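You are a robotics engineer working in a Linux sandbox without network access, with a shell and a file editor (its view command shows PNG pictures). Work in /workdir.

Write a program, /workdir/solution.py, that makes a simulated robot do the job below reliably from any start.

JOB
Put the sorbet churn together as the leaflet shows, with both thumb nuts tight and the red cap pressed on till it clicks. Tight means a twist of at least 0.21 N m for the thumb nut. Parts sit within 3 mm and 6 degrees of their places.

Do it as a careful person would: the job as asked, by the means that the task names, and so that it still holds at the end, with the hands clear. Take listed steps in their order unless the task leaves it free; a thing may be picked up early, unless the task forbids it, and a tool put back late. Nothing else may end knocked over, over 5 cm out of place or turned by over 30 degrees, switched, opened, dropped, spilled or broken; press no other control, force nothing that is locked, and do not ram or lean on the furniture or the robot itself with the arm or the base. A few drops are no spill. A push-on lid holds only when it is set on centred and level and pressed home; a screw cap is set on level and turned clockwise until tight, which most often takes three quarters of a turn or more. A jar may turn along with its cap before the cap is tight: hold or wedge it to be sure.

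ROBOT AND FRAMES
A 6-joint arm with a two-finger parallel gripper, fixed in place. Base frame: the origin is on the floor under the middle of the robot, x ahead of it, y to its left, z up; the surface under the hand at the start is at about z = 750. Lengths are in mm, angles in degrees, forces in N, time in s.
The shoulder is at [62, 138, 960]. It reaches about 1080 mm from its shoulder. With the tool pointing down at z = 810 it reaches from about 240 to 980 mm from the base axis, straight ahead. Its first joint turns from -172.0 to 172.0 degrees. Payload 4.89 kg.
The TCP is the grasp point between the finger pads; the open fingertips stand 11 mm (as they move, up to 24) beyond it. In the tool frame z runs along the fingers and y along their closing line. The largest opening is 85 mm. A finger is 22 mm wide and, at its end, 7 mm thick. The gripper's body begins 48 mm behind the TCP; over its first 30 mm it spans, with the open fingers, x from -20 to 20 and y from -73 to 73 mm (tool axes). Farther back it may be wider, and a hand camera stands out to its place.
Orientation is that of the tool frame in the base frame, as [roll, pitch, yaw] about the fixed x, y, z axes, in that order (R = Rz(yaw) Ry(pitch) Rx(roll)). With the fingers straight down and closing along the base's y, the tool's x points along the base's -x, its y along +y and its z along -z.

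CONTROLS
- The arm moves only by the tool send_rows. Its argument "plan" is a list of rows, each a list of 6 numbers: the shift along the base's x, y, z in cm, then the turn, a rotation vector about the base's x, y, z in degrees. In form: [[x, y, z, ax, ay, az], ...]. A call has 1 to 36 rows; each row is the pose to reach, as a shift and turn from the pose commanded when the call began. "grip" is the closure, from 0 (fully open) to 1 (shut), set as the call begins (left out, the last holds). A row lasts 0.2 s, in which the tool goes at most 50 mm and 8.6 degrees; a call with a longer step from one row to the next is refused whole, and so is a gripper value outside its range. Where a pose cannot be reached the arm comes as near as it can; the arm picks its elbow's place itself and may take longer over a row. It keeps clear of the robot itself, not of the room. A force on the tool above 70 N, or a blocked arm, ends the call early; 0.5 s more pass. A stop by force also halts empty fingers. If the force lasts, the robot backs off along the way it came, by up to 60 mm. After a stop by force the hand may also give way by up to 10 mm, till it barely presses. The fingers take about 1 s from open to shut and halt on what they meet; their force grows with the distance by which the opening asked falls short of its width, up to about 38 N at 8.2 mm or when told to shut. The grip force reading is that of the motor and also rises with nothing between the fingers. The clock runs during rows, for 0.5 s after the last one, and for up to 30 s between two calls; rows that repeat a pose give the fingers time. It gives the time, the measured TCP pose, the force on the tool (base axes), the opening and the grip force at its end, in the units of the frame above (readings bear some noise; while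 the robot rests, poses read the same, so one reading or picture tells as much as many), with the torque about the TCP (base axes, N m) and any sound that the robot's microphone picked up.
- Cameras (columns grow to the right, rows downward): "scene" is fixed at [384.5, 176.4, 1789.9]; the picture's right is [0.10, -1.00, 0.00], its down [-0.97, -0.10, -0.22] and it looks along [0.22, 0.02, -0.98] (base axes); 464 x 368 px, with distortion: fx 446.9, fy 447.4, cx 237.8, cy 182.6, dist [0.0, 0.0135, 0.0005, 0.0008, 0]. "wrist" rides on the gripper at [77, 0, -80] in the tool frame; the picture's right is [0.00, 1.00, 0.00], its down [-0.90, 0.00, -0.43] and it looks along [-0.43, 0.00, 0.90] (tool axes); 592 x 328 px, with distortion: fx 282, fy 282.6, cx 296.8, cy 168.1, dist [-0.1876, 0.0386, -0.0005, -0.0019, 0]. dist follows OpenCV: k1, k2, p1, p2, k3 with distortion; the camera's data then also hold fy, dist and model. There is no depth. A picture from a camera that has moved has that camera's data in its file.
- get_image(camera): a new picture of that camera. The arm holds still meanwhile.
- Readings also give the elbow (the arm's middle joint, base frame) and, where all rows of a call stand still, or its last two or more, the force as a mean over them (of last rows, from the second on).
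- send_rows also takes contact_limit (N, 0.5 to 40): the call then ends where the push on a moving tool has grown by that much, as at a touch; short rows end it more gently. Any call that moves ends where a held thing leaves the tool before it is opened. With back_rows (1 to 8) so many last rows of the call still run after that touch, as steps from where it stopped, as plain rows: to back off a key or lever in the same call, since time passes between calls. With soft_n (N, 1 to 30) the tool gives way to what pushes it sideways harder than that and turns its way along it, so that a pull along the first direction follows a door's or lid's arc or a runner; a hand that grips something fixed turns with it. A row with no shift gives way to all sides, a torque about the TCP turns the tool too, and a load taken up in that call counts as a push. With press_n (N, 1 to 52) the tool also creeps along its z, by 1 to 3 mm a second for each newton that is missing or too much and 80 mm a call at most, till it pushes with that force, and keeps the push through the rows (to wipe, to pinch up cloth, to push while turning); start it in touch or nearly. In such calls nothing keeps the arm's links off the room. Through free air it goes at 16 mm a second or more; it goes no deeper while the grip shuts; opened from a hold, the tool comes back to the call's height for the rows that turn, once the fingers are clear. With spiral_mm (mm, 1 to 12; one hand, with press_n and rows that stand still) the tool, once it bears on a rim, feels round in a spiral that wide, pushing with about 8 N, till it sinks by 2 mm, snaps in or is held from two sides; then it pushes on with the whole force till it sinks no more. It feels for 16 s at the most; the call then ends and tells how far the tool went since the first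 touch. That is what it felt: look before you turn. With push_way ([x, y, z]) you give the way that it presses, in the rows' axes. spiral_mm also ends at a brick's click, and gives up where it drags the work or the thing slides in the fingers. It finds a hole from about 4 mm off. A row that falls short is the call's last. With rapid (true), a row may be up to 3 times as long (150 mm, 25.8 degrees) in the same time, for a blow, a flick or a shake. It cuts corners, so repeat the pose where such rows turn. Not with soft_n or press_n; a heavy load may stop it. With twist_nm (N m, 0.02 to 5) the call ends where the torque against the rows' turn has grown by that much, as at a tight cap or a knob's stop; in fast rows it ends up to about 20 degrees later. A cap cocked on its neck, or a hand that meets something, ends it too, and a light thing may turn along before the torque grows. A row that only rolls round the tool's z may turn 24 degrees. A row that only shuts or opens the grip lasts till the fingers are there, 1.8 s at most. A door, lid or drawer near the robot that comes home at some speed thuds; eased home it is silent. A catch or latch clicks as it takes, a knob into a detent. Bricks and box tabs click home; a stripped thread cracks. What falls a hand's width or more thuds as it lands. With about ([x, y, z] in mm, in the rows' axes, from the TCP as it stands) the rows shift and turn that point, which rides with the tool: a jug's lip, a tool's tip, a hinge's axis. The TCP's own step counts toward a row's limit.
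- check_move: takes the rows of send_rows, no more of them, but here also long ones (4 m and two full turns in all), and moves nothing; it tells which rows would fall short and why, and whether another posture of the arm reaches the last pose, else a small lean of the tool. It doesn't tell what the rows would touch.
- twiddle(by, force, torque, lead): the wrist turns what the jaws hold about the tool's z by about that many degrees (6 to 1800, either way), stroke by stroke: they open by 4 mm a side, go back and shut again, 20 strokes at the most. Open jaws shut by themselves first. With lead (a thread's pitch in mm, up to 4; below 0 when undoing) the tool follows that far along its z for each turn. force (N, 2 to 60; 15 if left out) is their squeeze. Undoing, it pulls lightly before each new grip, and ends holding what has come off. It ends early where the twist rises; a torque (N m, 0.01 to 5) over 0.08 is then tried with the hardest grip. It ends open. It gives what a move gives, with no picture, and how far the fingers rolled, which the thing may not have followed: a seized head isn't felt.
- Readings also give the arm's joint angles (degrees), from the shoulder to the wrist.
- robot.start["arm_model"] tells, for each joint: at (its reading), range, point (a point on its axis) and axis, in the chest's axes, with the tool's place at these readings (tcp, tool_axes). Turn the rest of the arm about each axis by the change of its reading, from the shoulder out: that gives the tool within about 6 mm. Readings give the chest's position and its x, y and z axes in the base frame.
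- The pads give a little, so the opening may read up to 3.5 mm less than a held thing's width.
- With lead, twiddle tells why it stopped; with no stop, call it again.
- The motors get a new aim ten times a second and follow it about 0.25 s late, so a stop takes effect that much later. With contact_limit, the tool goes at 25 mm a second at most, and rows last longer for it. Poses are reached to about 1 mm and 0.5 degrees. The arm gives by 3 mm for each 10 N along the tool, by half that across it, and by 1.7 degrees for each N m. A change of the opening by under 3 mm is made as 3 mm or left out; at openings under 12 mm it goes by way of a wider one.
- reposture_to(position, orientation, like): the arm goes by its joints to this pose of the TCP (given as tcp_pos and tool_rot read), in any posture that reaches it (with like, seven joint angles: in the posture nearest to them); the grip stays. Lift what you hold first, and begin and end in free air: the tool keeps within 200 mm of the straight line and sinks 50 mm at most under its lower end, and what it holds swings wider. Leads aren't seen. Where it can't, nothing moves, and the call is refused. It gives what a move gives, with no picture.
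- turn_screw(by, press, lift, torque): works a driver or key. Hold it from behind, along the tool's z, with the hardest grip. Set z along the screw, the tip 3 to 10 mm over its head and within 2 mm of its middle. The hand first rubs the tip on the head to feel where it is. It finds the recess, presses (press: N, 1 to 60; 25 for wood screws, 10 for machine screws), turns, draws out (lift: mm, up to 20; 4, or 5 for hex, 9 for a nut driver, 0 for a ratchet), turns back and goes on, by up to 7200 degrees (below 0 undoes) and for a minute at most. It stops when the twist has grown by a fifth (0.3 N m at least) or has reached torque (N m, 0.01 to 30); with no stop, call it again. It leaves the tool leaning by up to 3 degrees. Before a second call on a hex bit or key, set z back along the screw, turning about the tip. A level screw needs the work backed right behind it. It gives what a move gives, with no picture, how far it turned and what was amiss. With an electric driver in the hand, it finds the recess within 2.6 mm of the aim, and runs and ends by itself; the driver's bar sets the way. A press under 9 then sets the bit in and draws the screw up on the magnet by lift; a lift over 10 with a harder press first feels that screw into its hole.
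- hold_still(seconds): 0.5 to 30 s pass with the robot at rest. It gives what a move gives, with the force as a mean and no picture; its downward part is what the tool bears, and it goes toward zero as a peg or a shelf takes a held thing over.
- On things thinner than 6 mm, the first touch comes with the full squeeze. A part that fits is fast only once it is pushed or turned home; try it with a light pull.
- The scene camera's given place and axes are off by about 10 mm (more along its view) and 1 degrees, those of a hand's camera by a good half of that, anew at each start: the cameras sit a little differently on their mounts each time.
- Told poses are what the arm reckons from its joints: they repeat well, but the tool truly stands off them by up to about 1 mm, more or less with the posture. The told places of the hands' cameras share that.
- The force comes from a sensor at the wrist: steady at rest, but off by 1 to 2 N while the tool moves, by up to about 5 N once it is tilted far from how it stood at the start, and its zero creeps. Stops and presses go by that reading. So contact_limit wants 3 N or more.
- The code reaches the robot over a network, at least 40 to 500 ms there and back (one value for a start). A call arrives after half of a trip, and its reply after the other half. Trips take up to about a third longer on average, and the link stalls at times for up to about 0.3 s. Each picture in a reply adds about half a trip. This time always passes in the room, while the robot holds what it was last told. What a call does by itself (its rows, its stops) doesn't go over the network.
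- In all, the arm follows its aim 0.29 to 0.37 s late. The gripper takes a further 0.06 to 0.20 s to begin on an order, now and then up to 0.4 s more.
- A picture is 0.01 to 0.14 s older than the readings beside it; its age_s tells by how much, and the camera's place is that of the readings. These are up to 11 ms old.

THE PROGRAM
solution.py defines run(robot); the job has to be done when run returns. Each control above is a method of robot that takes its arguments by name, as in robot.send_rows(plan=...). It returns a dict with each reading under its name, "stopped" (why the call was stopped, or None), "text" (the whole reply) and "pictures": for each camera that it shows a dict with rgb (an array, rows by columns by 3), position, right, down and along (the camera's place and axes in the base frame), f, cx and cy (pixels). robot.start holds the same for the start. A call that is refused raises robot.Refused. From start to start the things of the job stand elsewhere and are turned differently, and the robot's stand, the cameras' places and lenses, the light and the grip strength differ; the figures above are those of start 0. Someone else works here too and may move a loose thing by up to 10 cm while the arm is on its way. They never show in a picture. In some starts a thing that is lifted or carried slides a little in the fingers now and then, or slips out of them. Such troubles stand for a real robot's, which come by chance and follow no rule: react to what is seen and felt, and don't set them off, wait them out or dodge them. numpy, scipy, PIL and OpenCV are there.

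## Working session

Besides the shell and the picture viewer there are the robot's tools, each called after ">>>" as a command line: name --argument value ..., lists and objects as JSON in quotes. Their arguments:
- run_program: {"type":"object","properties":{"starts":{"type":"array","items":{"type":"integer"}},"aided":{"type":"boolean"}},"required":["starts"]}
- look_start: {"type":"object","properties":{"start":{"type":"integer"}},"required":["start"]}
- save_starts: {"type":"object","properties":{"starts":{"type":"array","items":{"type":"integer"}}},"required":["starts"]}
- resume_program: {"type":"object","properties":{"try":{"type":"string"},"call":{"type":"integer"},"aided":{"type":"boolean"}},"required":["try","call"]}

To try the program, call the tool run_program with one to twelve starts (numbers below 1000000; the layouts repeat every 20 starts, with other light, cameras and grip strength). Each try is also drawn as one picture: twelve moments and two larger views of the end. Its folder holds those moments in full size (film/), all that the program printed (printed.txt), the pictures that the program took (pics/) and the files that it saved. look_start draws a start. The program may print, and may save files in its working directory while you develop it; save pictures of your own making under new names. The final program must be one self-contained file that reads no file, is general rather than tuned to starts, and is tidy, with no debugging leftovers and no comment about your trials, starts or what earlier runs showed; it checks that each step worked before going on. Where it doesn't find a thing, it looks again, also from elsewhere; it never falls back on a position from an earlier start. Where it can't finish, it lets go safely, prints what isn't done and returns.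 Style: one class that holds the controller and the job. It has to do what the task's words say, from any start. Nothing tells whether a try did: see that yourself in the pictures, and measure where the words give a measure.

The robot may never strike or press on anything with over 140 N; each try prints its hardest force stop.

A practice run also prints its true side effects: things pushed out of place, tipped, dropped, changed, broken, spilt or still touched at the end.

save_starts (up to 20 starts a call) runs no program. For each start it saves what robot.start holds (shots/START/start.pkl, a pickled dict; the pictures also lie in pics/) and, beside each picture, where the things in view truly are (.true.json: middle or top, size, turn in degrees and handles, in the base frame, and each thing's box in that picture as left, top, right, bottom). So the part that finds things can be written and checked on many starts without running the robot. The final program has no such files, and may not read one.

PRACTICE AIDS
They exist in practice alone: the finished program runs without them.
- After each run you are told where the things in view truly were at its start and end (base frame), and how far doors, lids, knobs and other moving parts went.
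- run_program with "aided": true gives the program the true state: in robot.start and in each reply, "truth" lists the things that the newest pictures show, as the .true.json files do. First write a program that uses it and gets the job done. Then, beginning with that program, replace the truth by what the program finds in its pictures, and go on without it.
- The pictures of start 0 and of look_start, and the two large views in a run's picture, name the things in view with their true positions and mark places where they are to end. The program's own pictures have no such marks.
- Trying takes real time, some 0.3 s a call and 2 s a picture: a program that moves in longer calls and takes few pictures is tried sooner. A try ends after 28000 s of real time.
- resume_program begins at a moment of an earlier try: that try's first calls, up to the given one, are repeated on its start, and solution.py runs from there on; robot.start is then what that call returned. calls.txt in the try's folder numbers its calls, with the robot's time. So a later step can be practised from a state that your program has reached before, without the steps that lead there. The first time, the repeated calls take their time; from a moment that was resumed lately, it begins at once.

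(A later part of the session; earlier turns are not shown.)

>>> run_program --starts '[408,409,410,411,412,413,414,415,416,417,418,419]'

```text
start 408: the program ran to its end; ended at 1136 s after 357 calls; force stops 0; side effects: none; picture: runs/053_start408/film.png
truly, at the start (base frame, mm): churn pail middle [804.0, 375.0, 828.0], turned -84.0 degrees; churn canister middle [898.0, 554.0, 800.0], turned -120.0 degrees; churn dasher middle [771.0, 666.0, 825.0], turned -80.0 degrees; canister lid middle [637.0, 606.0, 762.0], turned -96.0 degrees; gear bridge middle [613.0, 315.0, 773.0], turned 100.0 degrees; large gear middle [810.0, 187.0, 760.0], turned -83.0 degrees; small gear middle [711.0, 136.0, 778.0], turned -15.0 degrees; churn crank middle [592.0, 111.0, 772.0], turned -96.0 degrees; thumb nut middle [679.0, 484.0, 758.0], turned 62.0 degrees; thumb nut middle [844.0, 10.0, 758.0], turned 37.0 degrees; shaft cap middle [880.0, 233.0, 757.0], turned 12.0 degrees
truly, at the end (base frame, mm): churn pail middle [803.0, 375.0, 828.0], turned -84.0 degrees; churn canister middle [804.0, 375.0, 814.0], turned -39.0 degrees; canister lid middle [804.0, 375.0, 869.0], turned -105.0 degrees; gear bridge middle [804.0, 374.0, 898.0], turned 96.0 degrees; large gear middle [804.0, 375.0, 901.0], turned 7.0 degrees; small gear middle [799.0, 419.0, 919.0], turned -85.0 degrees; churn crank middle [797.0, 446.0, 949.0], turned 95.0 degrees; thumb nut middle [794.0, 462.0, 899.0], turned 83.0 degrees; thumb nut middle [813.0, 287.0, 899.0], turned 114.0 degrees; shaft cap middle [804.0, 375.0, 918.0], turned 63.0 degrees
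The churn is put together.

start 409: the program ran to its end; ended at 1067 s after 386 calls; force stops 0; side effects: none; picture: runs/053_start409/film.png
truly, at the start (base frame, mm): churn pail middle [752.0, 377.0, 828.0], turned -93.0 degrees; churn canister middle [768.0, 543.0, 800.0], turned 92.0 degrees; churn dasher middle [878.0, 552.0, 825.0], turned 64.0 degrees; canister lid middle [573.0, 645.0, 762.0], turned 57.0 degrees; gear bridge middle [577.0, 465.0, 773.0], turned -113.0 degrees; large gear middle [600.0, 231.0, 760.0], turned -78.0 degrees; small gear middle [621.0, 66.0, 778.0], turned 145.0 degrees; churn crank middle [728.0, 42.0, 772.0], turned 175.0 degrees; thumb nut middle [806.0, 129.0, 758.0], turned -100.0 degrees; thumb nut middle [742.0, 195.0, 758.0], turned -26.0 degrees; shaft cap middle [739.0, 108.0, 757.0], turned 28.0 degrees
truly, at the end (base frame, mm): churn pail middle [752.0, 377.0, 828.0], turned -93.0 degrees; churn canister middle [752.0, 378.0, 814.0], turned 59.0 degrees; canister lid middle [752.0, 378.0, 869.0], turned 38.0 degrees; gear bridge middle [752.0, 377.0, 898.0], turned -93.0 degrees; large gear middle [751.0, 378.0, 901.0], turned -3.0 degrees; small gear middle [750.0, 332.0, 919.0], turned 87.0 degrees; churn crank middle [749.0, 305.0, 949.0], turned -93.0 degrees; thumb nut middle [748.0, 289.0, 899.0], turned -132.0 degrees; thumb nut middle [756.0, 465.0, 899.0], turned -11.0 degrees; shaft cap middle [751.0, 378.0, 918.0], turned 54.0 degrees
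Trying again: the nut is not where it was.
The churn is put together.

start 410: the program ran to its end; ended at 1041 s after 371 calls; force stops 0; side effects: none; picture: runs/053_start410/film.png
truly, at the start (base frame, mm): churn pail middle [725.0, 232.0, 828.0], turned -163.0 degrees; churn canister middle [769.0, 423.0, 800.0], turned 95.0 degrees; churn dasher middle [675.0, 560.0, 825.0], turned -34.0 degrees; canister lid middle [566.0, 400.0, 762.0], turned -166.0 degrees; gear bridge middle [532.0, 143.0, 773.0], turned -90.0 degrees; large gear middle [772.0, 63.0, 760.0], turned -105.0 degrees; small gear middle [676.0, 9.0, 778.0], turned 72.0 degrees; churn crank middle [803.0, -43.0, 772.0], turned 74.0 degrees; thumb nut middle [672.0, 393.0, 758.0], turned 140.0 degrees; thumb nut middle [711.0, -52.0, 758.0], turned 47.0 degrees; shaft cap middle [810.0, -128.0, 757.0], turned -146.0 degrees
truly, at the end (base frame, mm): churn pail middle [725.0, 232.0, 828.0], turned -163.0 degrees; churn canister middle [726.0, 231.0, 814.0], turned 83.0 degrees; canister lid middle [725.0, 232.0, 869.0], turned 166.0 degrees; gear bridge middle [725.0, 232.0, 898.0], turned -163.0 degrees; large gear middle [725.0, 232.0, 901.0], turned -73.0 degrees; small gear middle [682.0, 219.0, 919.0], turned 107.0 degrees; churn crank middle [656.0, 211.0, 949.0], turned -163.0 degrees; thumb nut middle [809.0, 258.0, 899.0], turned 99.0 degrees; thumb nut middle [641.0, 206.0, 899.0], turned 42.0 degrees; shaft cap middle [725.0, 232.0, 918.0], turned -128.0 degrees
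The churn is put together.

start 411: the program ran to its end; ended at 1002 s after 363 calls; force stops 0; side effects: none; picture: runs/053_start411/film.png
truly, at the start (base frame, mm): churn pail middle [740.0, 214.0, 828.0], turned 14.0 degrees; churn canister middle [825.0, 390.0, 800.0], turned -145.0 degrees; churn dasher middle [766.0, 523.0, 825.0], turned -143.0 degrees; canister lid middle [604.0, 405.0, 762.0], turned -52.0 degrees; gear bridge middle [582.0, 223.0, 773.0], turned -90.0 degrees; large gear middle [797.0, -35.0, 760.0], turned 140.0 degrees; small gear middle [556.0, 85.0, 778.0], turned 91.0 degrees; churn crank middle [670.0, -7.0, 772.0], turned 67.0 degrees; thumb nut middle [530.0, 145.0, 758.0], turned 17.0 degrees; thumb nut middle [593.0, -97.0, 758.0], turned -138.0 degrees; shaft cap middle [565.0, -26.0, 757.0], turned 39.0 degrees
truly, at the end (base frame, mm): churn pail middle [740.0, 214.0, 828.0], turned 14.0 degrees; churn canister middle [740.0, 214.0, 814.0], turned -145.0 degrees; canister lid middle [740.0, 214.0, 869.0], turned -80.0 degrees; gear bridge middle [739.0, 214.0, 898.0], turned -166.0 degrees; large gear middle [740.0, 215.0, 901.0], turned -166.0 degrees; small gear middle [696.0, 203.0, 919.0], turned 104.0 degrees; churn crank middle [670.0, 196.0, 949.0], turned -166.0 degrees; thumb nut middle [825.0, 235.0, 899.0], turned 2.0 degrees; thumb nut middle [654.0, 193.0, 899.0], turned -150.0 degrees; shaft cap middle [740.0, 215.0, 918.0], turned 53.0 degrees
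The churn is put together.

start 412: the program ran to its end; ended at 1024 s after 352 calls; force stops 0; side effects: none; picture: runs/053_start412/film.png
truly, at the start (base frame, mm): churn pail middle [648.0, 136.0, 828.0], turned -5.0 degrees; churn canister middle [672.0, 281.0, 800.0], turned 90.0 degrees; churn dasher middle [809.0, 379.0, 825.0], turned -172.0 degrees; canister lid middle [544.0, 366.0, 762.0], turned -144.0 degrees; gear bridge middle [486.0, 184.0, 773.0], turned -87.0 degrees; large gear middle [493.0, -109.0, 760.0], turned 98.0 degrees; small gear middle [668.0, -142.0, 778.0], turned -173.0 degrees; churn crank middle [773.0, -11.0, 772.0], turned 80.0 degrees; thumb nut middle [603.0, -90.0, 758.0], turned 72.0 degrees; thumb nut middle [528.0, -9.0, 758.0], turned 134.0 degrees; shaft cap middle [718.0, -27.0, 757.0], turned 19.0 degrees
truly, at the end (base frame, mm): churn pail middle [648.0, 136.0, 828.0], turned -6.0 degrees; churn canister middle [648.0, 137.0, 814.0], turned 54.0 degrees; canister lid middle [648.0, 136.0, 869.0], turned 178.0 degrees; gear bridge middle [647.0, 137.0, 898.0], turned 175.0 degrees; large gear middle [648.0, 137.0, 901.0], turned 84.0 degrees; small gear middle [603.0, 141.0, 919.0], turned 177.0 degrees; churn crank middle [576.0, 143.0, 949.0], turned 177.0 degrees; thumb nut middle [735.0, 128.0, 899.0], turned 85.0 degrees; thumb nut middle [560.0, 145.0, 899.0], turned 136.0 degrees; shaft cap middle [648.0, 137.0, 918.0], turned 43.0 degrees
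The churn is put together.

start 413: the program ran to its end; ended at 1130 s after 387 calls; force stops 0; side effects: none; picture: runs/053_start413/film.png
truly, at the start (base frame, mm): churn pail middle [796.0, 131.0, 828.0], turned -83.0 degrees; churn canister middle [908.0, 350.0, 800.0], turned 57.0 degrees; churn dasher middle [677.0, 482.0, 825.0], turned 7.0 degrees; canister lid middle [754.0, 344.0, 762.0], turned -133.0 degrees; gear bridge middle [576.0, 231.0, 773.0], turned 96.0 degrees; large gear middle [817.0, -46.0, 760.0], turned -113.0 degrees; small gear middle [839.0, -148.0, 778.0], turned 111.0 degrees; churn crank middle [697.0, -100.0, 772.0], turned -93.0 degrees; thumb nut middle [672.0, 33.0, 758.0], turned 179.0 degrees; thumb nut middle [646.0, 287.0, 758.0], turned -54.0 degrees; shaft cap middle [665.0, 95.0, 757.0], turned 86.0 degrees
truly, at the end (base frame, mm): churn pail middle [796.0, 131.0, 828.0], turned -83.0 degrees; churn canister middle [796.0, 131.0, 814.0], turned 154.0 degrees; canister lid middle [797.0, 131.0, 869.0], turned -143.0 degrees; gear bridge middle [797.0, 131.0, 898.0], turned -83.0 degrees; large gear middle [797.0, 130.0, 901.0], turned -83.0 degrees; small gear middle [802.0, 87.0, 919.0], turned -172.0 degrees; churn crank middle [806.0, 60.0, 949.0], turned -82.0 degrees; thumb nut middle [806.0, 44.0, 899.0], turned 87.0 degrees; thumb nut middle [785.0, 218.0, 899.0], turned -155.0 degrees; shaft cap middle [797.0, 130.0, 918.0], turned -163.0 degrees
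Trying again: the lid is not where it was.
The churn is put together.

start 414: the program ran to its end; ended at 1156 s after 430 calls; force stops 0; side effects: none; picture: runs/053_start414/film.png
truly, at the start (base frame, mm): churn pail middle [716.0, 288.0, 828.0], turned 1.0 degrees; churn canister middle [905.0, 478.0, 800.0], turned -101.0 degrees; churn dasher middle [599.0, 509.0, 825.0], turned 175.0 degrees; canister lid middle [762.0, 466.0, 762.0], turned 163.0 degrees; gear bridge middle [550.0, 301.0, 773.0], turned 81.0 degrees; large gear middle [767.0, 75.0, 760.0], turned -36.0 degrees; small gear middle [532.0, -26.0, 778.0], turned 45.0 degrees; churn crank middle [730.0, -26.0, 772.0], turned 121.0 degrees; thumb nut middle [600.0, 50.0, 758.0], turned 76.0 degrees; thumb nut middle [657.0, 163.0, 758.0], turned -4.0 degrees; shaft cap middle [581.0, -77.0, 757.0], turned -160.0 degrees
truly, at the end (base frame, mm): churn pail middle [715.0, 288.0, 828.0], turned 0.0 degrees; churn canister middle [715.0, 288.0, 814.0], turned 49.0 degrees; canister lid middle [716.0, 287.0, 869.0], turned 148.0 degrees; gear bridge middle [715.0, 289.0, 898.0], turned 0.0 degrees; large gear middle [715.0, 288.0, 901.0], turned 0.0 degrees; small gear middle [760.0, 288.0, 919.0], turned 90.0 degrees; churn crank middle [787.0, 288.0, 949.0], turned 0.0 degrees; thumb nut middle [627.0, 288.0, 899.0], turned 80.0 degrees; thumb nut middle [803.0, 288.0, 899.0], turned -42.0 degrees; shaft cap middle [716.0, 288.0, 918.0], turned -115.0 degrees
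Trying again: the crank does not go home.
The churn is put together.

start 415: the program ran to its end; ended at 1150 s after 414 calls; force stops 0; side effects: none; picture: runs/053_start415/film.png
truly, at the start (base frame, mm): churn pail middle [727.0, 276.0, 828.0], turned -91.0 degrees; churn canister middle [890.0, 422.0, 800.0], turned 77.0 degrees; churn dasher middle [825.0, 549.0, 825.0], turned -106.0 degrees; canister lid middle [672.0, 506.0, 762.0], turned -31.0 degrees; gear bridge middle [540.0, 233.0, 773.0], turned -89.0 degrees; large gear middle [733.0, 107.0, 760.0], turned 80.0 degrees; small gear middle [666.0, -13.0, 778.0], turned -62.0 degrees; churn crank middle [594.0, 116.0, 772.0], turned -94.0 degrees; thumb nut middle [541.0, -11.0, 758.0], turned 32.0 degrees; thumb nut middle [601.0, -14.0, 758.0], turned 179.0 degrees; shaft cap middle [599.0, -74.0, 757.0], turned -110.0 degrees
truly, at the end (base frame, mm): churn pail middle [727.0, 277.0, 828.0], turned -91.0 degrees; churn canister middle [727.0, 277.0, 814.0], turned 169.0 degrees; canister lid middle [727.0, 277.0, 869.0], turned -46.0 degrees; gear bridge middle [727.0, 277.0, 898.0], turned -91.0 degrees; large gear middle [726.0, 277.0, 901.0], turned 0.0 degrees; small gear middle [727.0, 232.0, 919.0], turned 0.0 degrees; churn crank middle [726.0, 205.0, 949.0], turned -90.0 degrees; thumb nut middle [728.0, 365.0, 899.0], turned 170.0 degrees; thumb nut middle [725.0, 189.0, 899.0], turned 109.0 degrees; shaft cap middle [727.0, 277.0, 918.0], turned -80.0 degrees
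Trying again: the dasher has slipped out of the fingers.
Trying again: the fingers missed the nut.
The churn is put together.

start 416: the program ran to its end; ended at 1395 s after 578 calls; force stops 0; side effects: none; picture: runs/053_start416/film.png
truly, at the start (base frame, mm): churn pail middle [719.0, 273.0, 828.0], turned -88.0 degrees; churn canister middle [886.0, 438.0, 800.0], turned -158.0 degrees; churn dasher middle [701.0, 459.0, 825.0], turned 40.0 degrees; canister lid middle [558.0, 519.0, 762.0], turned -94.0 degrees; gear bridge middle [567.0, 336.0, 773.0], turned -112.0 degrees; large gear middle [649.0, 15.0, 760.0], turned -4.0 degrees; small gear middle [824.0, 60.0, 778.0], turned 174.0 degrees; churn crank middle [529.0, -42.0, 772.0], turned -59.0 degrees; thumb nut middle [523.0, 173.0, 758.0], turned 60.0 degrees; thumb nut middle [605.0, 168.0, 758.0], turned 11.0 degrees; shaft cap middle [752.0, -77.0, 757.0], turned -104.0 degrees
truly, at the end (base frame, mm): churn pail middle [719.0, 273.0, 828.0], turned -87.0 degrees; churn canister middle [720.0, 273.0, 814.0], turned -66.0 degrees; canister lid middle [720.0, 273.0, 869.0], turned -106.0 degrees; gear bridge middle [719.0, 273.0, 898.0], turned -87.0 degrees; large gear middle [720.0, 273.0, 901.0], turned 91.0 degrees; small gear middle [722.0, 229.0, 919.0], turned -86.0 degrees; churn crank middle [724.0, 202.0, 949.0], turned -86.0 degrees; thumb nut middle [723.0, 185.0, 899.0], turned -40.0 degrees; thumb nut middle [715.0, 361.0, 899.0], turned -22.0 degrees; shaft cap middle [720.0, 273.0, 918.0], turned -72.0 degrees
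Trying again: the bridge has slipped out of the fingers.
Trying again: the small gear does not go home.
The churn is put together.

start 417: the program ran to its end; ended at 1025 s after 374 calls; force stops 0; side effects: none; picture: runs/053_start417/film.png
truly, at the start (base frame, mm): churn pail middle [697.0, 107.0, 828.0], turned -92.0 degrees; churn canister middle [847.0, 334.0, 800.0], turned -101.0 degrees; churn dasher middle [724.0, 334.0, 825.0], turned -46.0 degrees; canister lid middle [685.0, 456.0, 762.0], turned 84.0 degrees; gear bridge middle [568.0, 192.0, 773.0], turned -99.0 degrees; large gear middle [799.0, -57.0, 760.0], turned 98.0 degrees; small gear middle [564.0, -98.0, 778.0], turned -139.0 degrees; churn crank middle [673.0, -168.0, 772.0], turned 106.0 degrees; thumb nut middle [546.0, -4.0, 758.0], turned -153.0 degrees; thumb nut middle [603.0, -36.0, 758.0], turned 172.0 degrees; shaft cap middle [724.0, -24.0, 757.0], turned -119.0 degrees
truly, at the end (base frame, mm): churn pail middle [697.0, 107.0, 828.0], turned -92.0 degrees; churn canister middle [697.0, 107.0, 814.0], turned -118.0 degrees; canister lid middle [697.0, 106.0, 869.0], turned 52.0 degrees; gear bridge middle [697.0, 107.0, 898.0], turned 88.0 degrees; large gear middle [696.0, 106.0, 901.0], turned 179.0 degrees; small gear middle [699.0, 152.0, 919.0], turned 177.0 degrees; churn crank middle [700.0, 179.0, 949.0], turned 87.0 degrees; thumb nut middle [700.0, 195.0, 899.0], turned -78.0 degrees; thumb nut middle [694.0, 19.0, 899.0], turned 78.0 degrees; shaft cap middle [696.0, 107.0, 918.0], turned -106.0 degrees
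The churn is put together.

start 418: the program ran to its end; ended at 1299 s after 533 calls; force stops 0; side effects: none; picture: runs/053_start418/film.png
truly, at the start (base frame, mm): churn pail middle [763.0, 267.0, 828.0], turned -97.0 degrees; churn canister middle [879.0, 569.0, 800.0], turned 21.0 degrees; churn dasher middle [698.0, 455.0, 825.0], turned -172.0 degrees; canister lid middle [557.0, 484.0, 762.0], turned -156.0 degrees; gear bridge middle [620.0, 290.0, 773.0], turned -83.0 degrees; large gear middle [565.0, 103.0, 760.0], turned 57.0 degrees; small gear middle [774.0, 123.0, 778.0], turned -102.0 degrees; churn crank middle [667.0, 83.0, 772.0], turned 168.0 degrees; thumb nut middle [613.0, -72.0, 758.0], turned 17.0 degrees; thumb nut middle [766.0, 34.0, 758.0], turned 120.0 degrees; shaft cap middle [678.0, -11.0, 757.0], turned -141.0 degrees
truly, at the end (base frame, mm): churn pail middle [762.0, 268.0, 828.0], turned -96.0 degrees; churn canister middle [762.0, 268.0, 814.0], turned 112.0 degrees; canister lid middle [762.0, 268.0, 869.0], turned -176.0 degrees; gear bridge middle [763.0, 268.0, 898.0], turned -96.0 degrees; large gear middle [761.0, 267.0, 901.0], turned 85.0 degrees; small gear middle [758.0, 223.0, 919.0], turned 85.0 degrees; churn crank middle [756.0, 196.0, 949.0], turned -95.0 degrees; thumb nut middle [753.0, 180.0, 899.0], turned 74.0 degrees; thumb nut middle [772.0, 355.0, 899.0], turned -107.0 degrees; shaft cap middle [762.0, 268.0, 918.0], turned -116.0 degrees
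Trying again: the canister has slipped out of the fingers.
Trying again: the nut has slipped out of the fingers.
The churn is put together.

start 419: the program ran to its end; ended at 1124 s after 395 calls; force stops 0; side effects: none; picture: runs/053_start419/film.png
truly, at the start (base frame, mm): churn pail middle [665.0, 251.0, 828.0], turned -93.0 degrees; churn canister middle [815.0, 414.0, 800.0], turned -30.0 degrees; churn dasher middle [768.0, 539.0, 825.0], turned 111.0 degrees; canister lid middle [508.0, 411.0, 762.0], turned 156.0 degrees; gear bridge middle [530.0, 211.0, 773.0], turned -99.0 degrees; large gear middle [708.0, 91.0, 760.0], turned 17.0 degrees; small gear middle [624.0, 29.0, 778.0], turned 177.0 degrees; churn crank middle [442.0, -41.0, 772.0], turned 93.0 degrees; thumb nut middle [599.0, 115.0, 758.0], turned -5.0 degrees; thumb nut middle [565.0, -15.0, 758.0], turned 97.0 degrees; shaft cap middle [579.0, -57.0, 757.0], turned -79.0 degrees; leaflet middle [881.0, 111.0, 883.0], turned -91.0 degrees
truly, at the end (base frame, mm): churn pail middle [664.0, 252.0, 828.0], turned -92.0 degrees; churn canister middle [665.0, 252.0, 814.0], turned -32.0 degrees; canister lid middle [664.0, 252.0, 869.0], turned 139.0 degrees; gear bridge middle [665.0, 252.0, 898.0], turned -92.0 degrees; large gear middle [664.0, 252.0, 901.0], turned 87.0 degrees; small gear middle [663.0, 208.0, 919.0], turned -91.0 degrees; churn crank middle [662.0, 181.0, 949.0], turned -91.0 degrees; thumb nut middle [668.0, 340.0, 899.0], turned -165.0 degrees; thumb nut middle [661.0, 164.0, 899.0], turned -134.0 degrees; shaft cap middle [664.0, 253.0, 918.0], turned -22.0 degrees; leaflet middle [881.0, 111.0, 883.0], turned -91.0 degrees
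The churn is put together.
```

View /workdir/runs/053_start416/film.png

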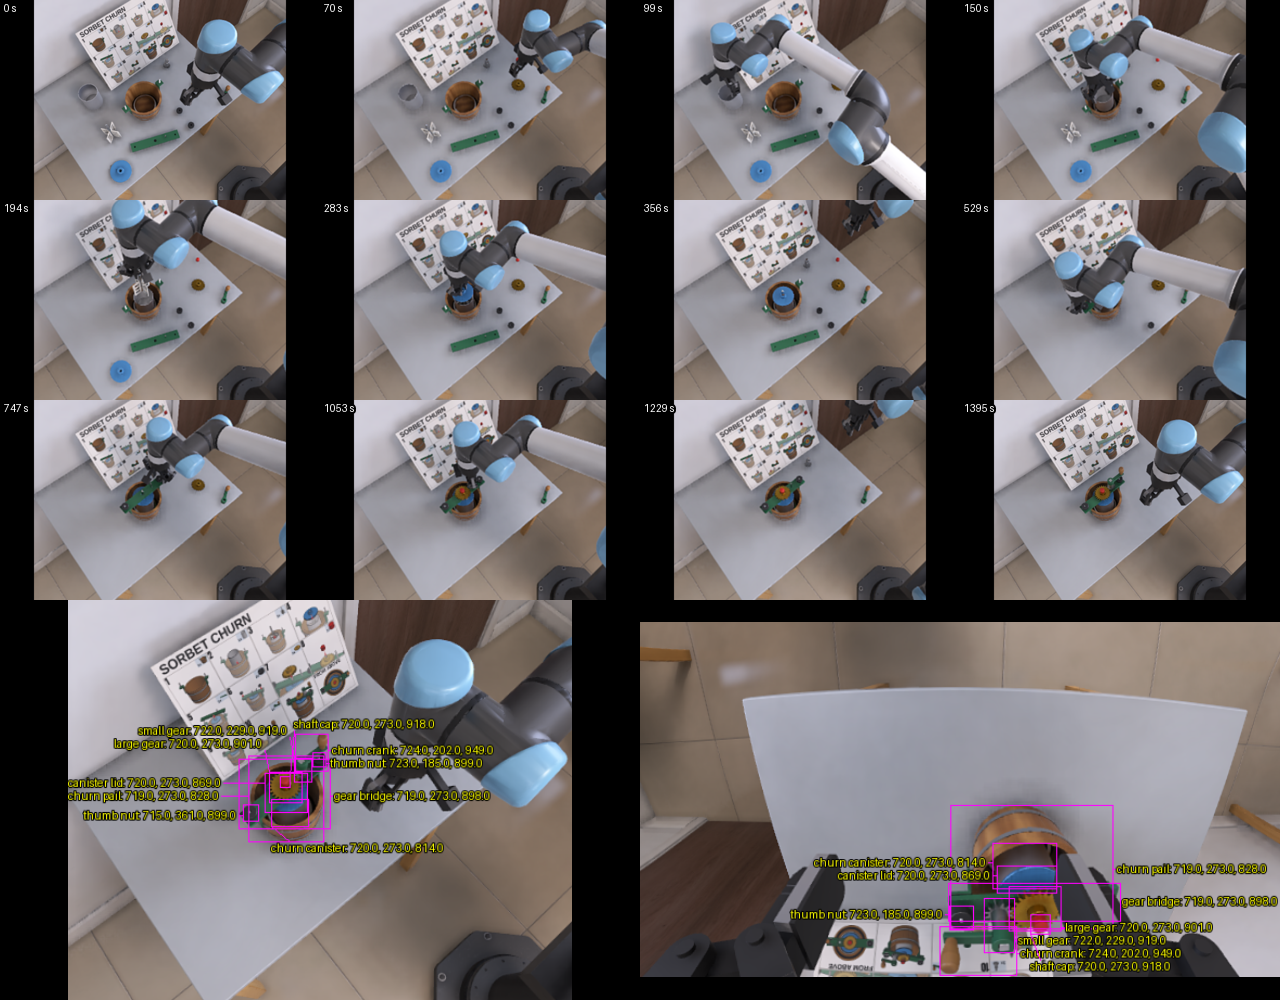

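View /workdir/runs/053_start414/film.png

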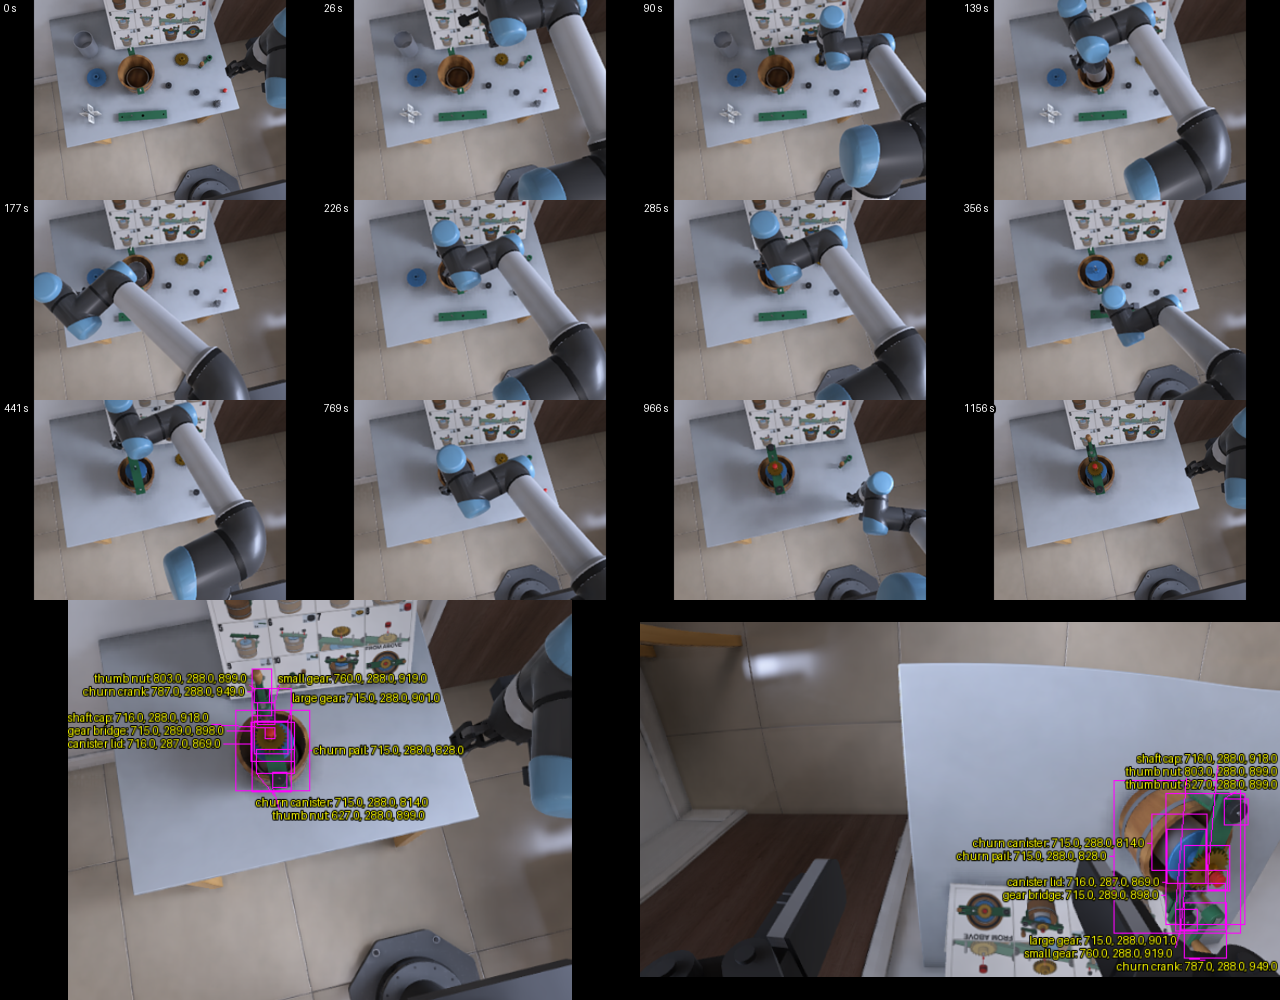

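```bash
cd /workdir/runs; ls 053_start416; head -5 053_start416/calls.txt; for s in 408 409 410 411 412 413 414 415 416 417 418 419; do echo "$s: twiddles $(grep -c twiddle 053_start$s/calls.txt)"; done; grep -n -i "twiddle" 053_start416/calls.txt | head
```

```text
calls.txt
film
film.png
pics
printed.txt
solution.py
1 2.5 s send_rows
2 2.6 s get_image
3 5.9 s send_rows
4 6.0 s get_image
5 9.3 s send_rows
408: twiddles 8
409: twiddles 8
410: twiddles 8
411: twiddles 8
412: twiddles 8
413: twiddles 8
414: twiddles 8
415: twiddles 8
416: twiddles 8
417: twiddles 8
418: twiddles 8
419: twiddles 8
228:228 529.4 s twiddle
230:230 584.0 s twiddle
232:232 637.9 s twiddle
234:234 653.0 s twiddle
261:261 746.7 s twiddle
263:263 799.6 s twiddle
265:265 853.0 s twiddle
267:267 869.4 s twiddle
```

```bash
cd /workdir; cmp solution.py runs/053_start416/solution.py && echo same; grep -n "open(\|pickle\|truth\|\.json\|np.load\|imwrite\|start [0-9]" solution.py; n=$(grep -n "^class Churn" solution.py | cut -d: -f1); echo $n; grep -n "^class \|    def " solution.py | sed -n 1,200p | awk -F: '{printf "%s:%s; ", $1, $2}' | tr -s ' ' | cut -c1-7000
```

```text
same
927
465: def pixels_at(state); 569: def merged(z, feature); 588: def score(turns, gather); 594: def steps(places); 597: def everywhere(layer, places, weights); 605: def at_likely(layer, places, weights); 642: def unevenness(end); 691: def mount(five); 694: def residuals(five); 883:class Trouble(Exception); 887:class Setback(Trouble); 927:class Churn; 928: def __init__(self, robot); 939: def tool(self); 943: def opening(self); 946: def others(self, *left_out); 950: def load(self); 954: def send(self, poses, **options); 968: def check_grip(self); 977: def glide(self, goal, step=20.0, **options); 980: def meets(self, goal, force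, step=1.2); 988: def travel(self, goal); 995: def roomiest(self, stations); 999: def set_opening(self, opening); 1003: def home_in(self, goal, within=0.25); 1016: def hand(self); 1021: def look(self); 1027: def surveys(self); 1038: def matches(self, part, views, others); 1044: def close_views(self, part, pose, count=1); 1055: def find(self, part, views, others); 1064: def take_stock(self); 1091: def calibrate(self); 1110: def locate(self, thing, views, reach=5.0, swing=8.0, least_share=0.3); 1123: def locate_churn(self, views, anywhere=False); 1137: def locate_held(self, view, spread=(0.3, 0.1, 0.3, 0.1, 0.3, 0.3)); 1157: def follow_held(self, view); 1164: def recognise(self, thing, views, others); 1175: def look_again(self, wanted); 1190: def look_at_seat(self, thing, seat); 1204: def named(self, kind); 1207: def unfitted(self); 1212: def grasps(self, thing, pose, freely=False); 1222: def first_fitting(self, thing, grasps, goals); 1226: def choose_grasp(self, thing, goals, freely=False); 1229: def room_to_put(self, thing, goal, grasp); 1235: def pick(self, thing, goals, freely=False); 1271: def let_go(self, thing); 1276: def free_spots(self, thing, kind); 1290: def set_down(self, spots); 1306: def draw_out(self); 1312: def put_back(self); 1316: def start_over(self, why); 1321: def fetch(self, thing, goals); 1332: def stand_up(self, thing); 1344: def roll_back(self, bridge); 1365: def seat_of(self, kind, guide, x); 1373: def fit_part(self, thing, guide, x=0.0); 1407: def bring(self, guide, x, yaws); 1412: def merit(yaw); 1435: def height_over(self, goal); 1438: def insert(self, goal); 1450: def feel_way_in(self, goal); 1469: def square_up(self); 1475: def screw(self, goal); 1489: def press(self, steps); 1498: def press_with_fingertips(self, cap); 1508: def check_seated(self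, thing, goal); 1523: def assemble(self); 1541: def leave(self); 1554: def run(self); 
```

```bash
cd /workdir; sed -n 1290,1566p solution.py
```

```text
    def set_down(self, spots):
        """Puts the held part on the table at the first of the spots that the hand has room for."""
        thing = self.held
        for spot in spots:
            if self.room_to_put(thing, spot, inv(self.in_hand)) > 3:
                self.travel(raised(spot, 35) @ inv(self.in_hand))
                self.locate_held(self.look())
                if self.room_to_put(thing, spot, inv(self.in_hand)) > 0:
                    break
        else:
            raise Trouble(f"there is no room to put the {thing.kind} down")
        self.glide(raised(spot, 30) @ inv(self.in_hand), 5)
        self.meets(raised(self.aim, -38), 4)
        self.let_go(thing)
        thing.pose = spot

    def draw_out(self):
        """Lifts the held part clear of the churn."""
        below = -self.height_over(shift(z=TABLE_Z + HANDLING[self.held.kind].entry + 15))
        if below > 0 and self.meets(raised(self.aim, below), 9, 3):
            raise Trouble(f"the {self.held.kind} is stuck")

    def put_back(self):
        self.draw_out()
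        self.set_down(self.free_spots(self.held, self.held.kind))

    def start_over(self, why):
        kind = self.held.kind
        self.put_back()
        raise Setback(f"the {kind} {why}")

    def fetch(self, thing, goals):
        """Picks a part up; if it cannot be gripped properly where it stands, it is moved to a better place first."""
        if not self.pick(thing, goals):
            spots = [spot for spot in islice(self.free_spots(thing, thing.kind), 80)
                     if self.first_fitting(thing, self.grasps(thing, spot), goals) is not None]
            if not self.pick(thing, spots, freely=True):
                raise Trouble(f"the {thing.kind} cannot be gripped where it stands")
            self.set_down(spots)
            if not self.pick(thing, goals):
                raise Setback(f"the {thing.kind} is hard to get at")

    def stand_up(self, thing):
        """Sets a part that has fallen over on its foot again."""
        kind = upright(thing.kind)
        if kind == "bridge":
            self.roll_back(thing)
            return
        spots = [spot @ inv(RESTS[thing.kind]) for spot in islice(self.free_spots(thing, kind), 60)]
        if not self.held:
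            self.fetch(thing, spots)
        self.set_down(spots)
        thing.kind, thing.pose = kind, thing.pose @ RESTS[thing.kind]

    def roll_back(self, bridge):
        """Pushes the upper edge of the fallen bridge till it drops onto its feet."""
        spec = HANDLING[bridge.kind]
        strokes = [[bridge.pose @ shift(spot, y, spec.floor + fingertip(0) + up) @ turn("z", yaw) @ DOWN
                    for y, up in ((36, 40), (36, 0), (-4, 0), (-4, 40))] for spot, yaw in product(spec.spots, (90, -90))]
        stroke = next((stroke for stroke in strokes
                       if min(clearance(pose, hand_balls(0), self.others(bridge)) for pose in stroke) > 3), None)
        if stroke is None:
            raise Trouble("the fallen bridge cannot be got at")
        self.set_opening(0)
        self.travel(stroke[0])
        if not self.meets(stroke[1], 6, 3):
            self.meets(stroke[2], 6, 2)
        self.glide(raised(self.aim, 40), 6)
        self.set_opening(85)
        self.look_again(bridge)
        if bridge.kind != "bridge":
            raise Setback("the bridge still lies on its side")

    # Fitting

    def seat_of(self, kind, guide, x):
        """Where a part belongs: at x along the guide, which is a part of the churn."""
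        seat = guide.pose @ shift(x)
        seat[2, 3] = TABLE_Z + HANDLING[kind].seat
        if kind == "small gear":
            seat = seat @ turn("z", -2 * wrap(yaw_of(self.named("large gear")[0].pose) - yaw_of(seat), 15))
        return seat

    def fit_part(self, thing, guide, x=0.0):
        """Fits a part at x along the guide."""
        kind = upright(thing.kind)
        yaws = range(0, 360, {"bridge": 180, "crank": 90}.get(kind, MODELS[kind].symmetry or 15))
        for attempt in range(8):
            try:
                if self.held:
                    self.draw_out()
                if attempt and not (self.look_again(thing) or self.look_at_seat(thing, self.seat_of(kind, guide, x))):
                    raise Trouble(f"the {kind} is not to be seen")
                if thing.kind != kind:
                    self.stand_up(thing)
                if not self.held:
                    self.fetch(thing, [self.seat_of(kind, guide, x) @ turn("z", yaw) for yaw in yaws])
                goal = self.bring(guide, x, yaws)
                self.insert(goal)
                break
            except Setback as setback:
                print(f"Trying again: {setback}.")
        else:
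            raise Trouble(f"the {kind} could not be fitted")
        if kind == "nut":
            self.screw(goal)
        if kind in ("large gear", "small gear", "crank"):
            self.square_up()
        if kind == "cap":
            self.press(8)
        thing.pose = levelled(self.tool @ self.in_hand, goal[2, 3])
        self.let_go(thing)
        self.built.append(thing)
        if kind == "cap" and not self.clicked:
            self.press_with_fingertips(thing)
        self.check_seated(thing, goal)

    def bring(self, guide, x, yaws):
        """Carries the held part to just over its place, and returns that place."""
        thing, spec, grasp = self.held, HANDLING[self.held.kind], inv(self.in_hand)
        seat, above = self.seat_of(thing.kind, guide, x), spec.entry - spec.seat

        def merit(yaw):
            goal = seat @ turn("z", yaw)
            room = self.room_to_put(thing, goal, grasp)
            outward = thing.kind == "crank" and abs(wrap(yaw_of(goal) - yaw_of(self.named("bridge")[0].pose))) < 46
            return min(room, 8) + 8 * outward - abs(joints_for(goal @ grasp)[5]) / 100 if room > 0.5 else -np.inf

        yaw = max(yaws, key=merit)
        if merit(yaw) == -np.inf:
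            self.start_over("cannot be fitted with this grip")
        overs = [raised(seat, above + 20) @ turn("z", yaw + extra) @ grasp
                 for extra in ((90, -90, 60, -60) if thing.kind == "bridge" else (0, 45, -45, 90, -90, 135, -135))]
        stations = [shift(*over[:2, :2] @ spec.aside) @ over for over in overs]
        self.travel(self.roomiest(stations))
        views = [self.look()]
        self.follow_held(views[0])
        if not self.locate_churn(views):
            raise Setback("the pail is not where it was")
        guide.pose, _ = refine(MODELS[guide.kind], guide.pose, (0.7, 0.7, 0, 0, 0, 0.7), views, self.mount,
                               self.others(guide))
        goal = self.seat_of(thing.kind, guide, x) @ turn("z", yaw)
        self.travel(raised(goal, above + 12) @ inv(self.in_hand))
        return goal

    def height_over(self, goal):
        return (self.tool @ self.in_hand)[2, 3] - goal[2, 3]

    def insert(self, goal):
        spec, self.clicked = HANDLING[self.held.kind], False
        for _ in range(3):
            self.follow_held(self.look())
            if self.room_to_put(self.held, goal, inv(self.in_hand)) < 0:
                break
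            self.home_in(raised(goal, spec.entry - spec.seat + 3) @ inv(self.in_hand))
            if self.feel_way_in(goal):
                return
            self.draw_out()
        self.start_over("does not go home")

    def feel_way_in(self, goal):
        """Lowers the held part, trying spots round about wherever it bears too early; tells whether it came to the goal."""
        spec, lowest, misses = HANDLING[self.held.kind], np.inf, 0
        while misses < 14:
            self.meets(raised(self.aim, -self.height_over(goal) - 4), 8 if misses else 4)
            if self.height_over(goal) < spec.short + 4 or self.clicked and self.held.kind == "cap":
                return True
            if self.follow_held(self.look()):
                return self.height_over(goal) < spec.short + 4
            height = self.height_over(goal)
            if height < lowest - 0.7:
                lowest, middle, misses = height, shift(*between(goal, self.tool @ self.in_hand)[:2]) @ goal, 0
            radius, bearing, twist = 0.45 * np.sqrt(misses), 2.4 * misses, spec.wiggle * np.sin(1.9 * misses)
            six = np.array([radius * np.cos(bearing), radius * np.sin(bearing), height + 2.5, 0, 0, twist])
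            clear, beside = raised(self.aim, 2.5), moved(middle, six) @ inv(self.in_hand)
            self.send([clear] * 2 + straight(clear, beside, 20) + [beside])
            misses += 1
        return False

    def square_up(self):
        """Turns the held part of the drive on its axle till it stands square to the pail."""
        off = wrap(yaw_of(self.tool @ self.in_hand) - yaw_of(self.built[0].pose), 90)
        if 1.5 < abs(off) < 20:
            self.glide(self.aim @ self.in_hand @ turn("z", -off) @ inv(self.in_hand), 6, twist_nm=0.15)

    def screw(self, goal):
        """Turns the held nut down till it is tight. Between the turns the hand is set straight over the stud."""
        x, y = (self.tool @ self.in_hand)[:2, 3]
        lowest, to_go = (goal @ inv(self.in_hand))[2, 3], self.height_over(goal)
        for torque in (0.3, 0.3, 0.3, 0.3, 0.3, 0.3, 0.27, 0.25):
            self.reading = self.robot.twiddle(by=720, force=20, torque=torque, lead=PITCH)
            self.aim = self.tool
            to_go -= PITCH * self.reading.get("fingers rolled", 0) / 360
            if "torque asked for" in (self.reading["stopped"] or "") and to_go < 2.5:
                return
            self.glide(shift(x, y, lowest + max(to_go - 1, 0)) @ turn("z", yaw_of(self.aim @ DOWN)) @ DOWN, 5)
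        self.let_go(self.held)
        raise Trouble("a nut does not come tight")

    def press(self, steps):
        """Presses down step by step till something has clicked, and eases off."""
        rest = self.reading["ft_force"][2]
        for _ in range(steps):
            if self.clicked or self.reading["ft_force"][2] > rest + 35:
                break
            self.glide(raised(self.aim, -1.5), 0.8)
        self.glide(self.tool, 2)

    def press_with_fingertips(self, cap):
        over = shift(*cap.pose[:2, 3], cap.pose[2, 3] + fingertip(0) + 25) @ turn("z", yaw_of(self.aim @ DOWN)) @ DOWN
        self.set_opening(0)
        self.home_in(over, 0.5)
        self.meets(raised(self.aim, -16), 4)
        self.press(12)
        self.glide(raised(self.aim, 35), 6)
        if not self.clicked:
            raise Trouble("the cap does not click")

    def check_seated(self, thing, goal):
        """Makes sure that a part that was let go of sits at its place."""
        self.set_opening(85)
        for station in (self.aim, raised(self.aim, 30) @ turn("z", 60), raised(self.aim, 30) @ turn("z", -60)):
            if clearance(station, self.load(), self.others()) > 2:
                self.travel(station)
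                pose, share = refine(MODELS[thing.kind], thing.pose, (1, 1, 1, 0, 0, 2), [self.look()], self.mount,
                                     self.others(thing))
                if share > 0.25 and np.linalg.norm(between(goal, pose)[:3]) < 3.5:
                    thing.pose = levelled(pose, goal[2, 3])
                    return
        raise Trouble(f"the {thing.kind} is not seen at its place")

    # The job

    def assemble(self):
        self.take_stock()
        self.built = self.named("pail")
        feet = [apply(pose, MODELS[kind].solids[0].corners)[:, :2] for kind, pose in self.others()]
        self.work_area = Delaunay(np.vstack(feet))
        self.calibrate()
        one = {thing.kind: thing for thing in self.things}
        self.fit_part(one["canister"], one["pail"])
        self.fit_part(one["dasher"], one["pail"])
        self.fit_part(one["lid"], one["dasher"])
        self.fit_part(one["bridge"], one["pail"])
        for nut, x in zip(self.named("nut"), (STUD_X, -STUD_X)):
            self.fit_part(nut, one["pail"], x)
        self.fit_part(one["large gear"], one["dasher"])
        self.fit_part(one["cap"], one["dasher"])
        self.fit_part(one["small gear"], one["bridge"], PIN_X)
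        self.fit_part(one["crank"], one["small gear"])

    def leave(self):
        """Puts down what is still in the hand and takes the hand away."""
        failures = (Trouble, self.robot.Refused)
        with suppress(*failures):
            if self.held:
                self.put_back()
        with suppress(*failures):
            if self.held:
                self.meets(raised(self.aim, -self.height_over(shift(z=TABLE_Z)) - 4), 4)
                self.let_go(self.held)
        with suppress(*failures):
            self.travel(tool_pose(self.robot.start))

    def run(self):
        """Does the job. Whatever goes wrong, the hand ends empty and out of the way."""
        try:
            self.assemble()
            print("The churn is put together.")
        except Exception as trouble:
            left = [upright(thing.kind) for thing in self.unfitted()]
            print(f"Not done: {trouble}. Not fitted: {', '.join(left) or 'nothing else'}.")
        self.leave()


def run(robot):
    Churn(robot).run()
```

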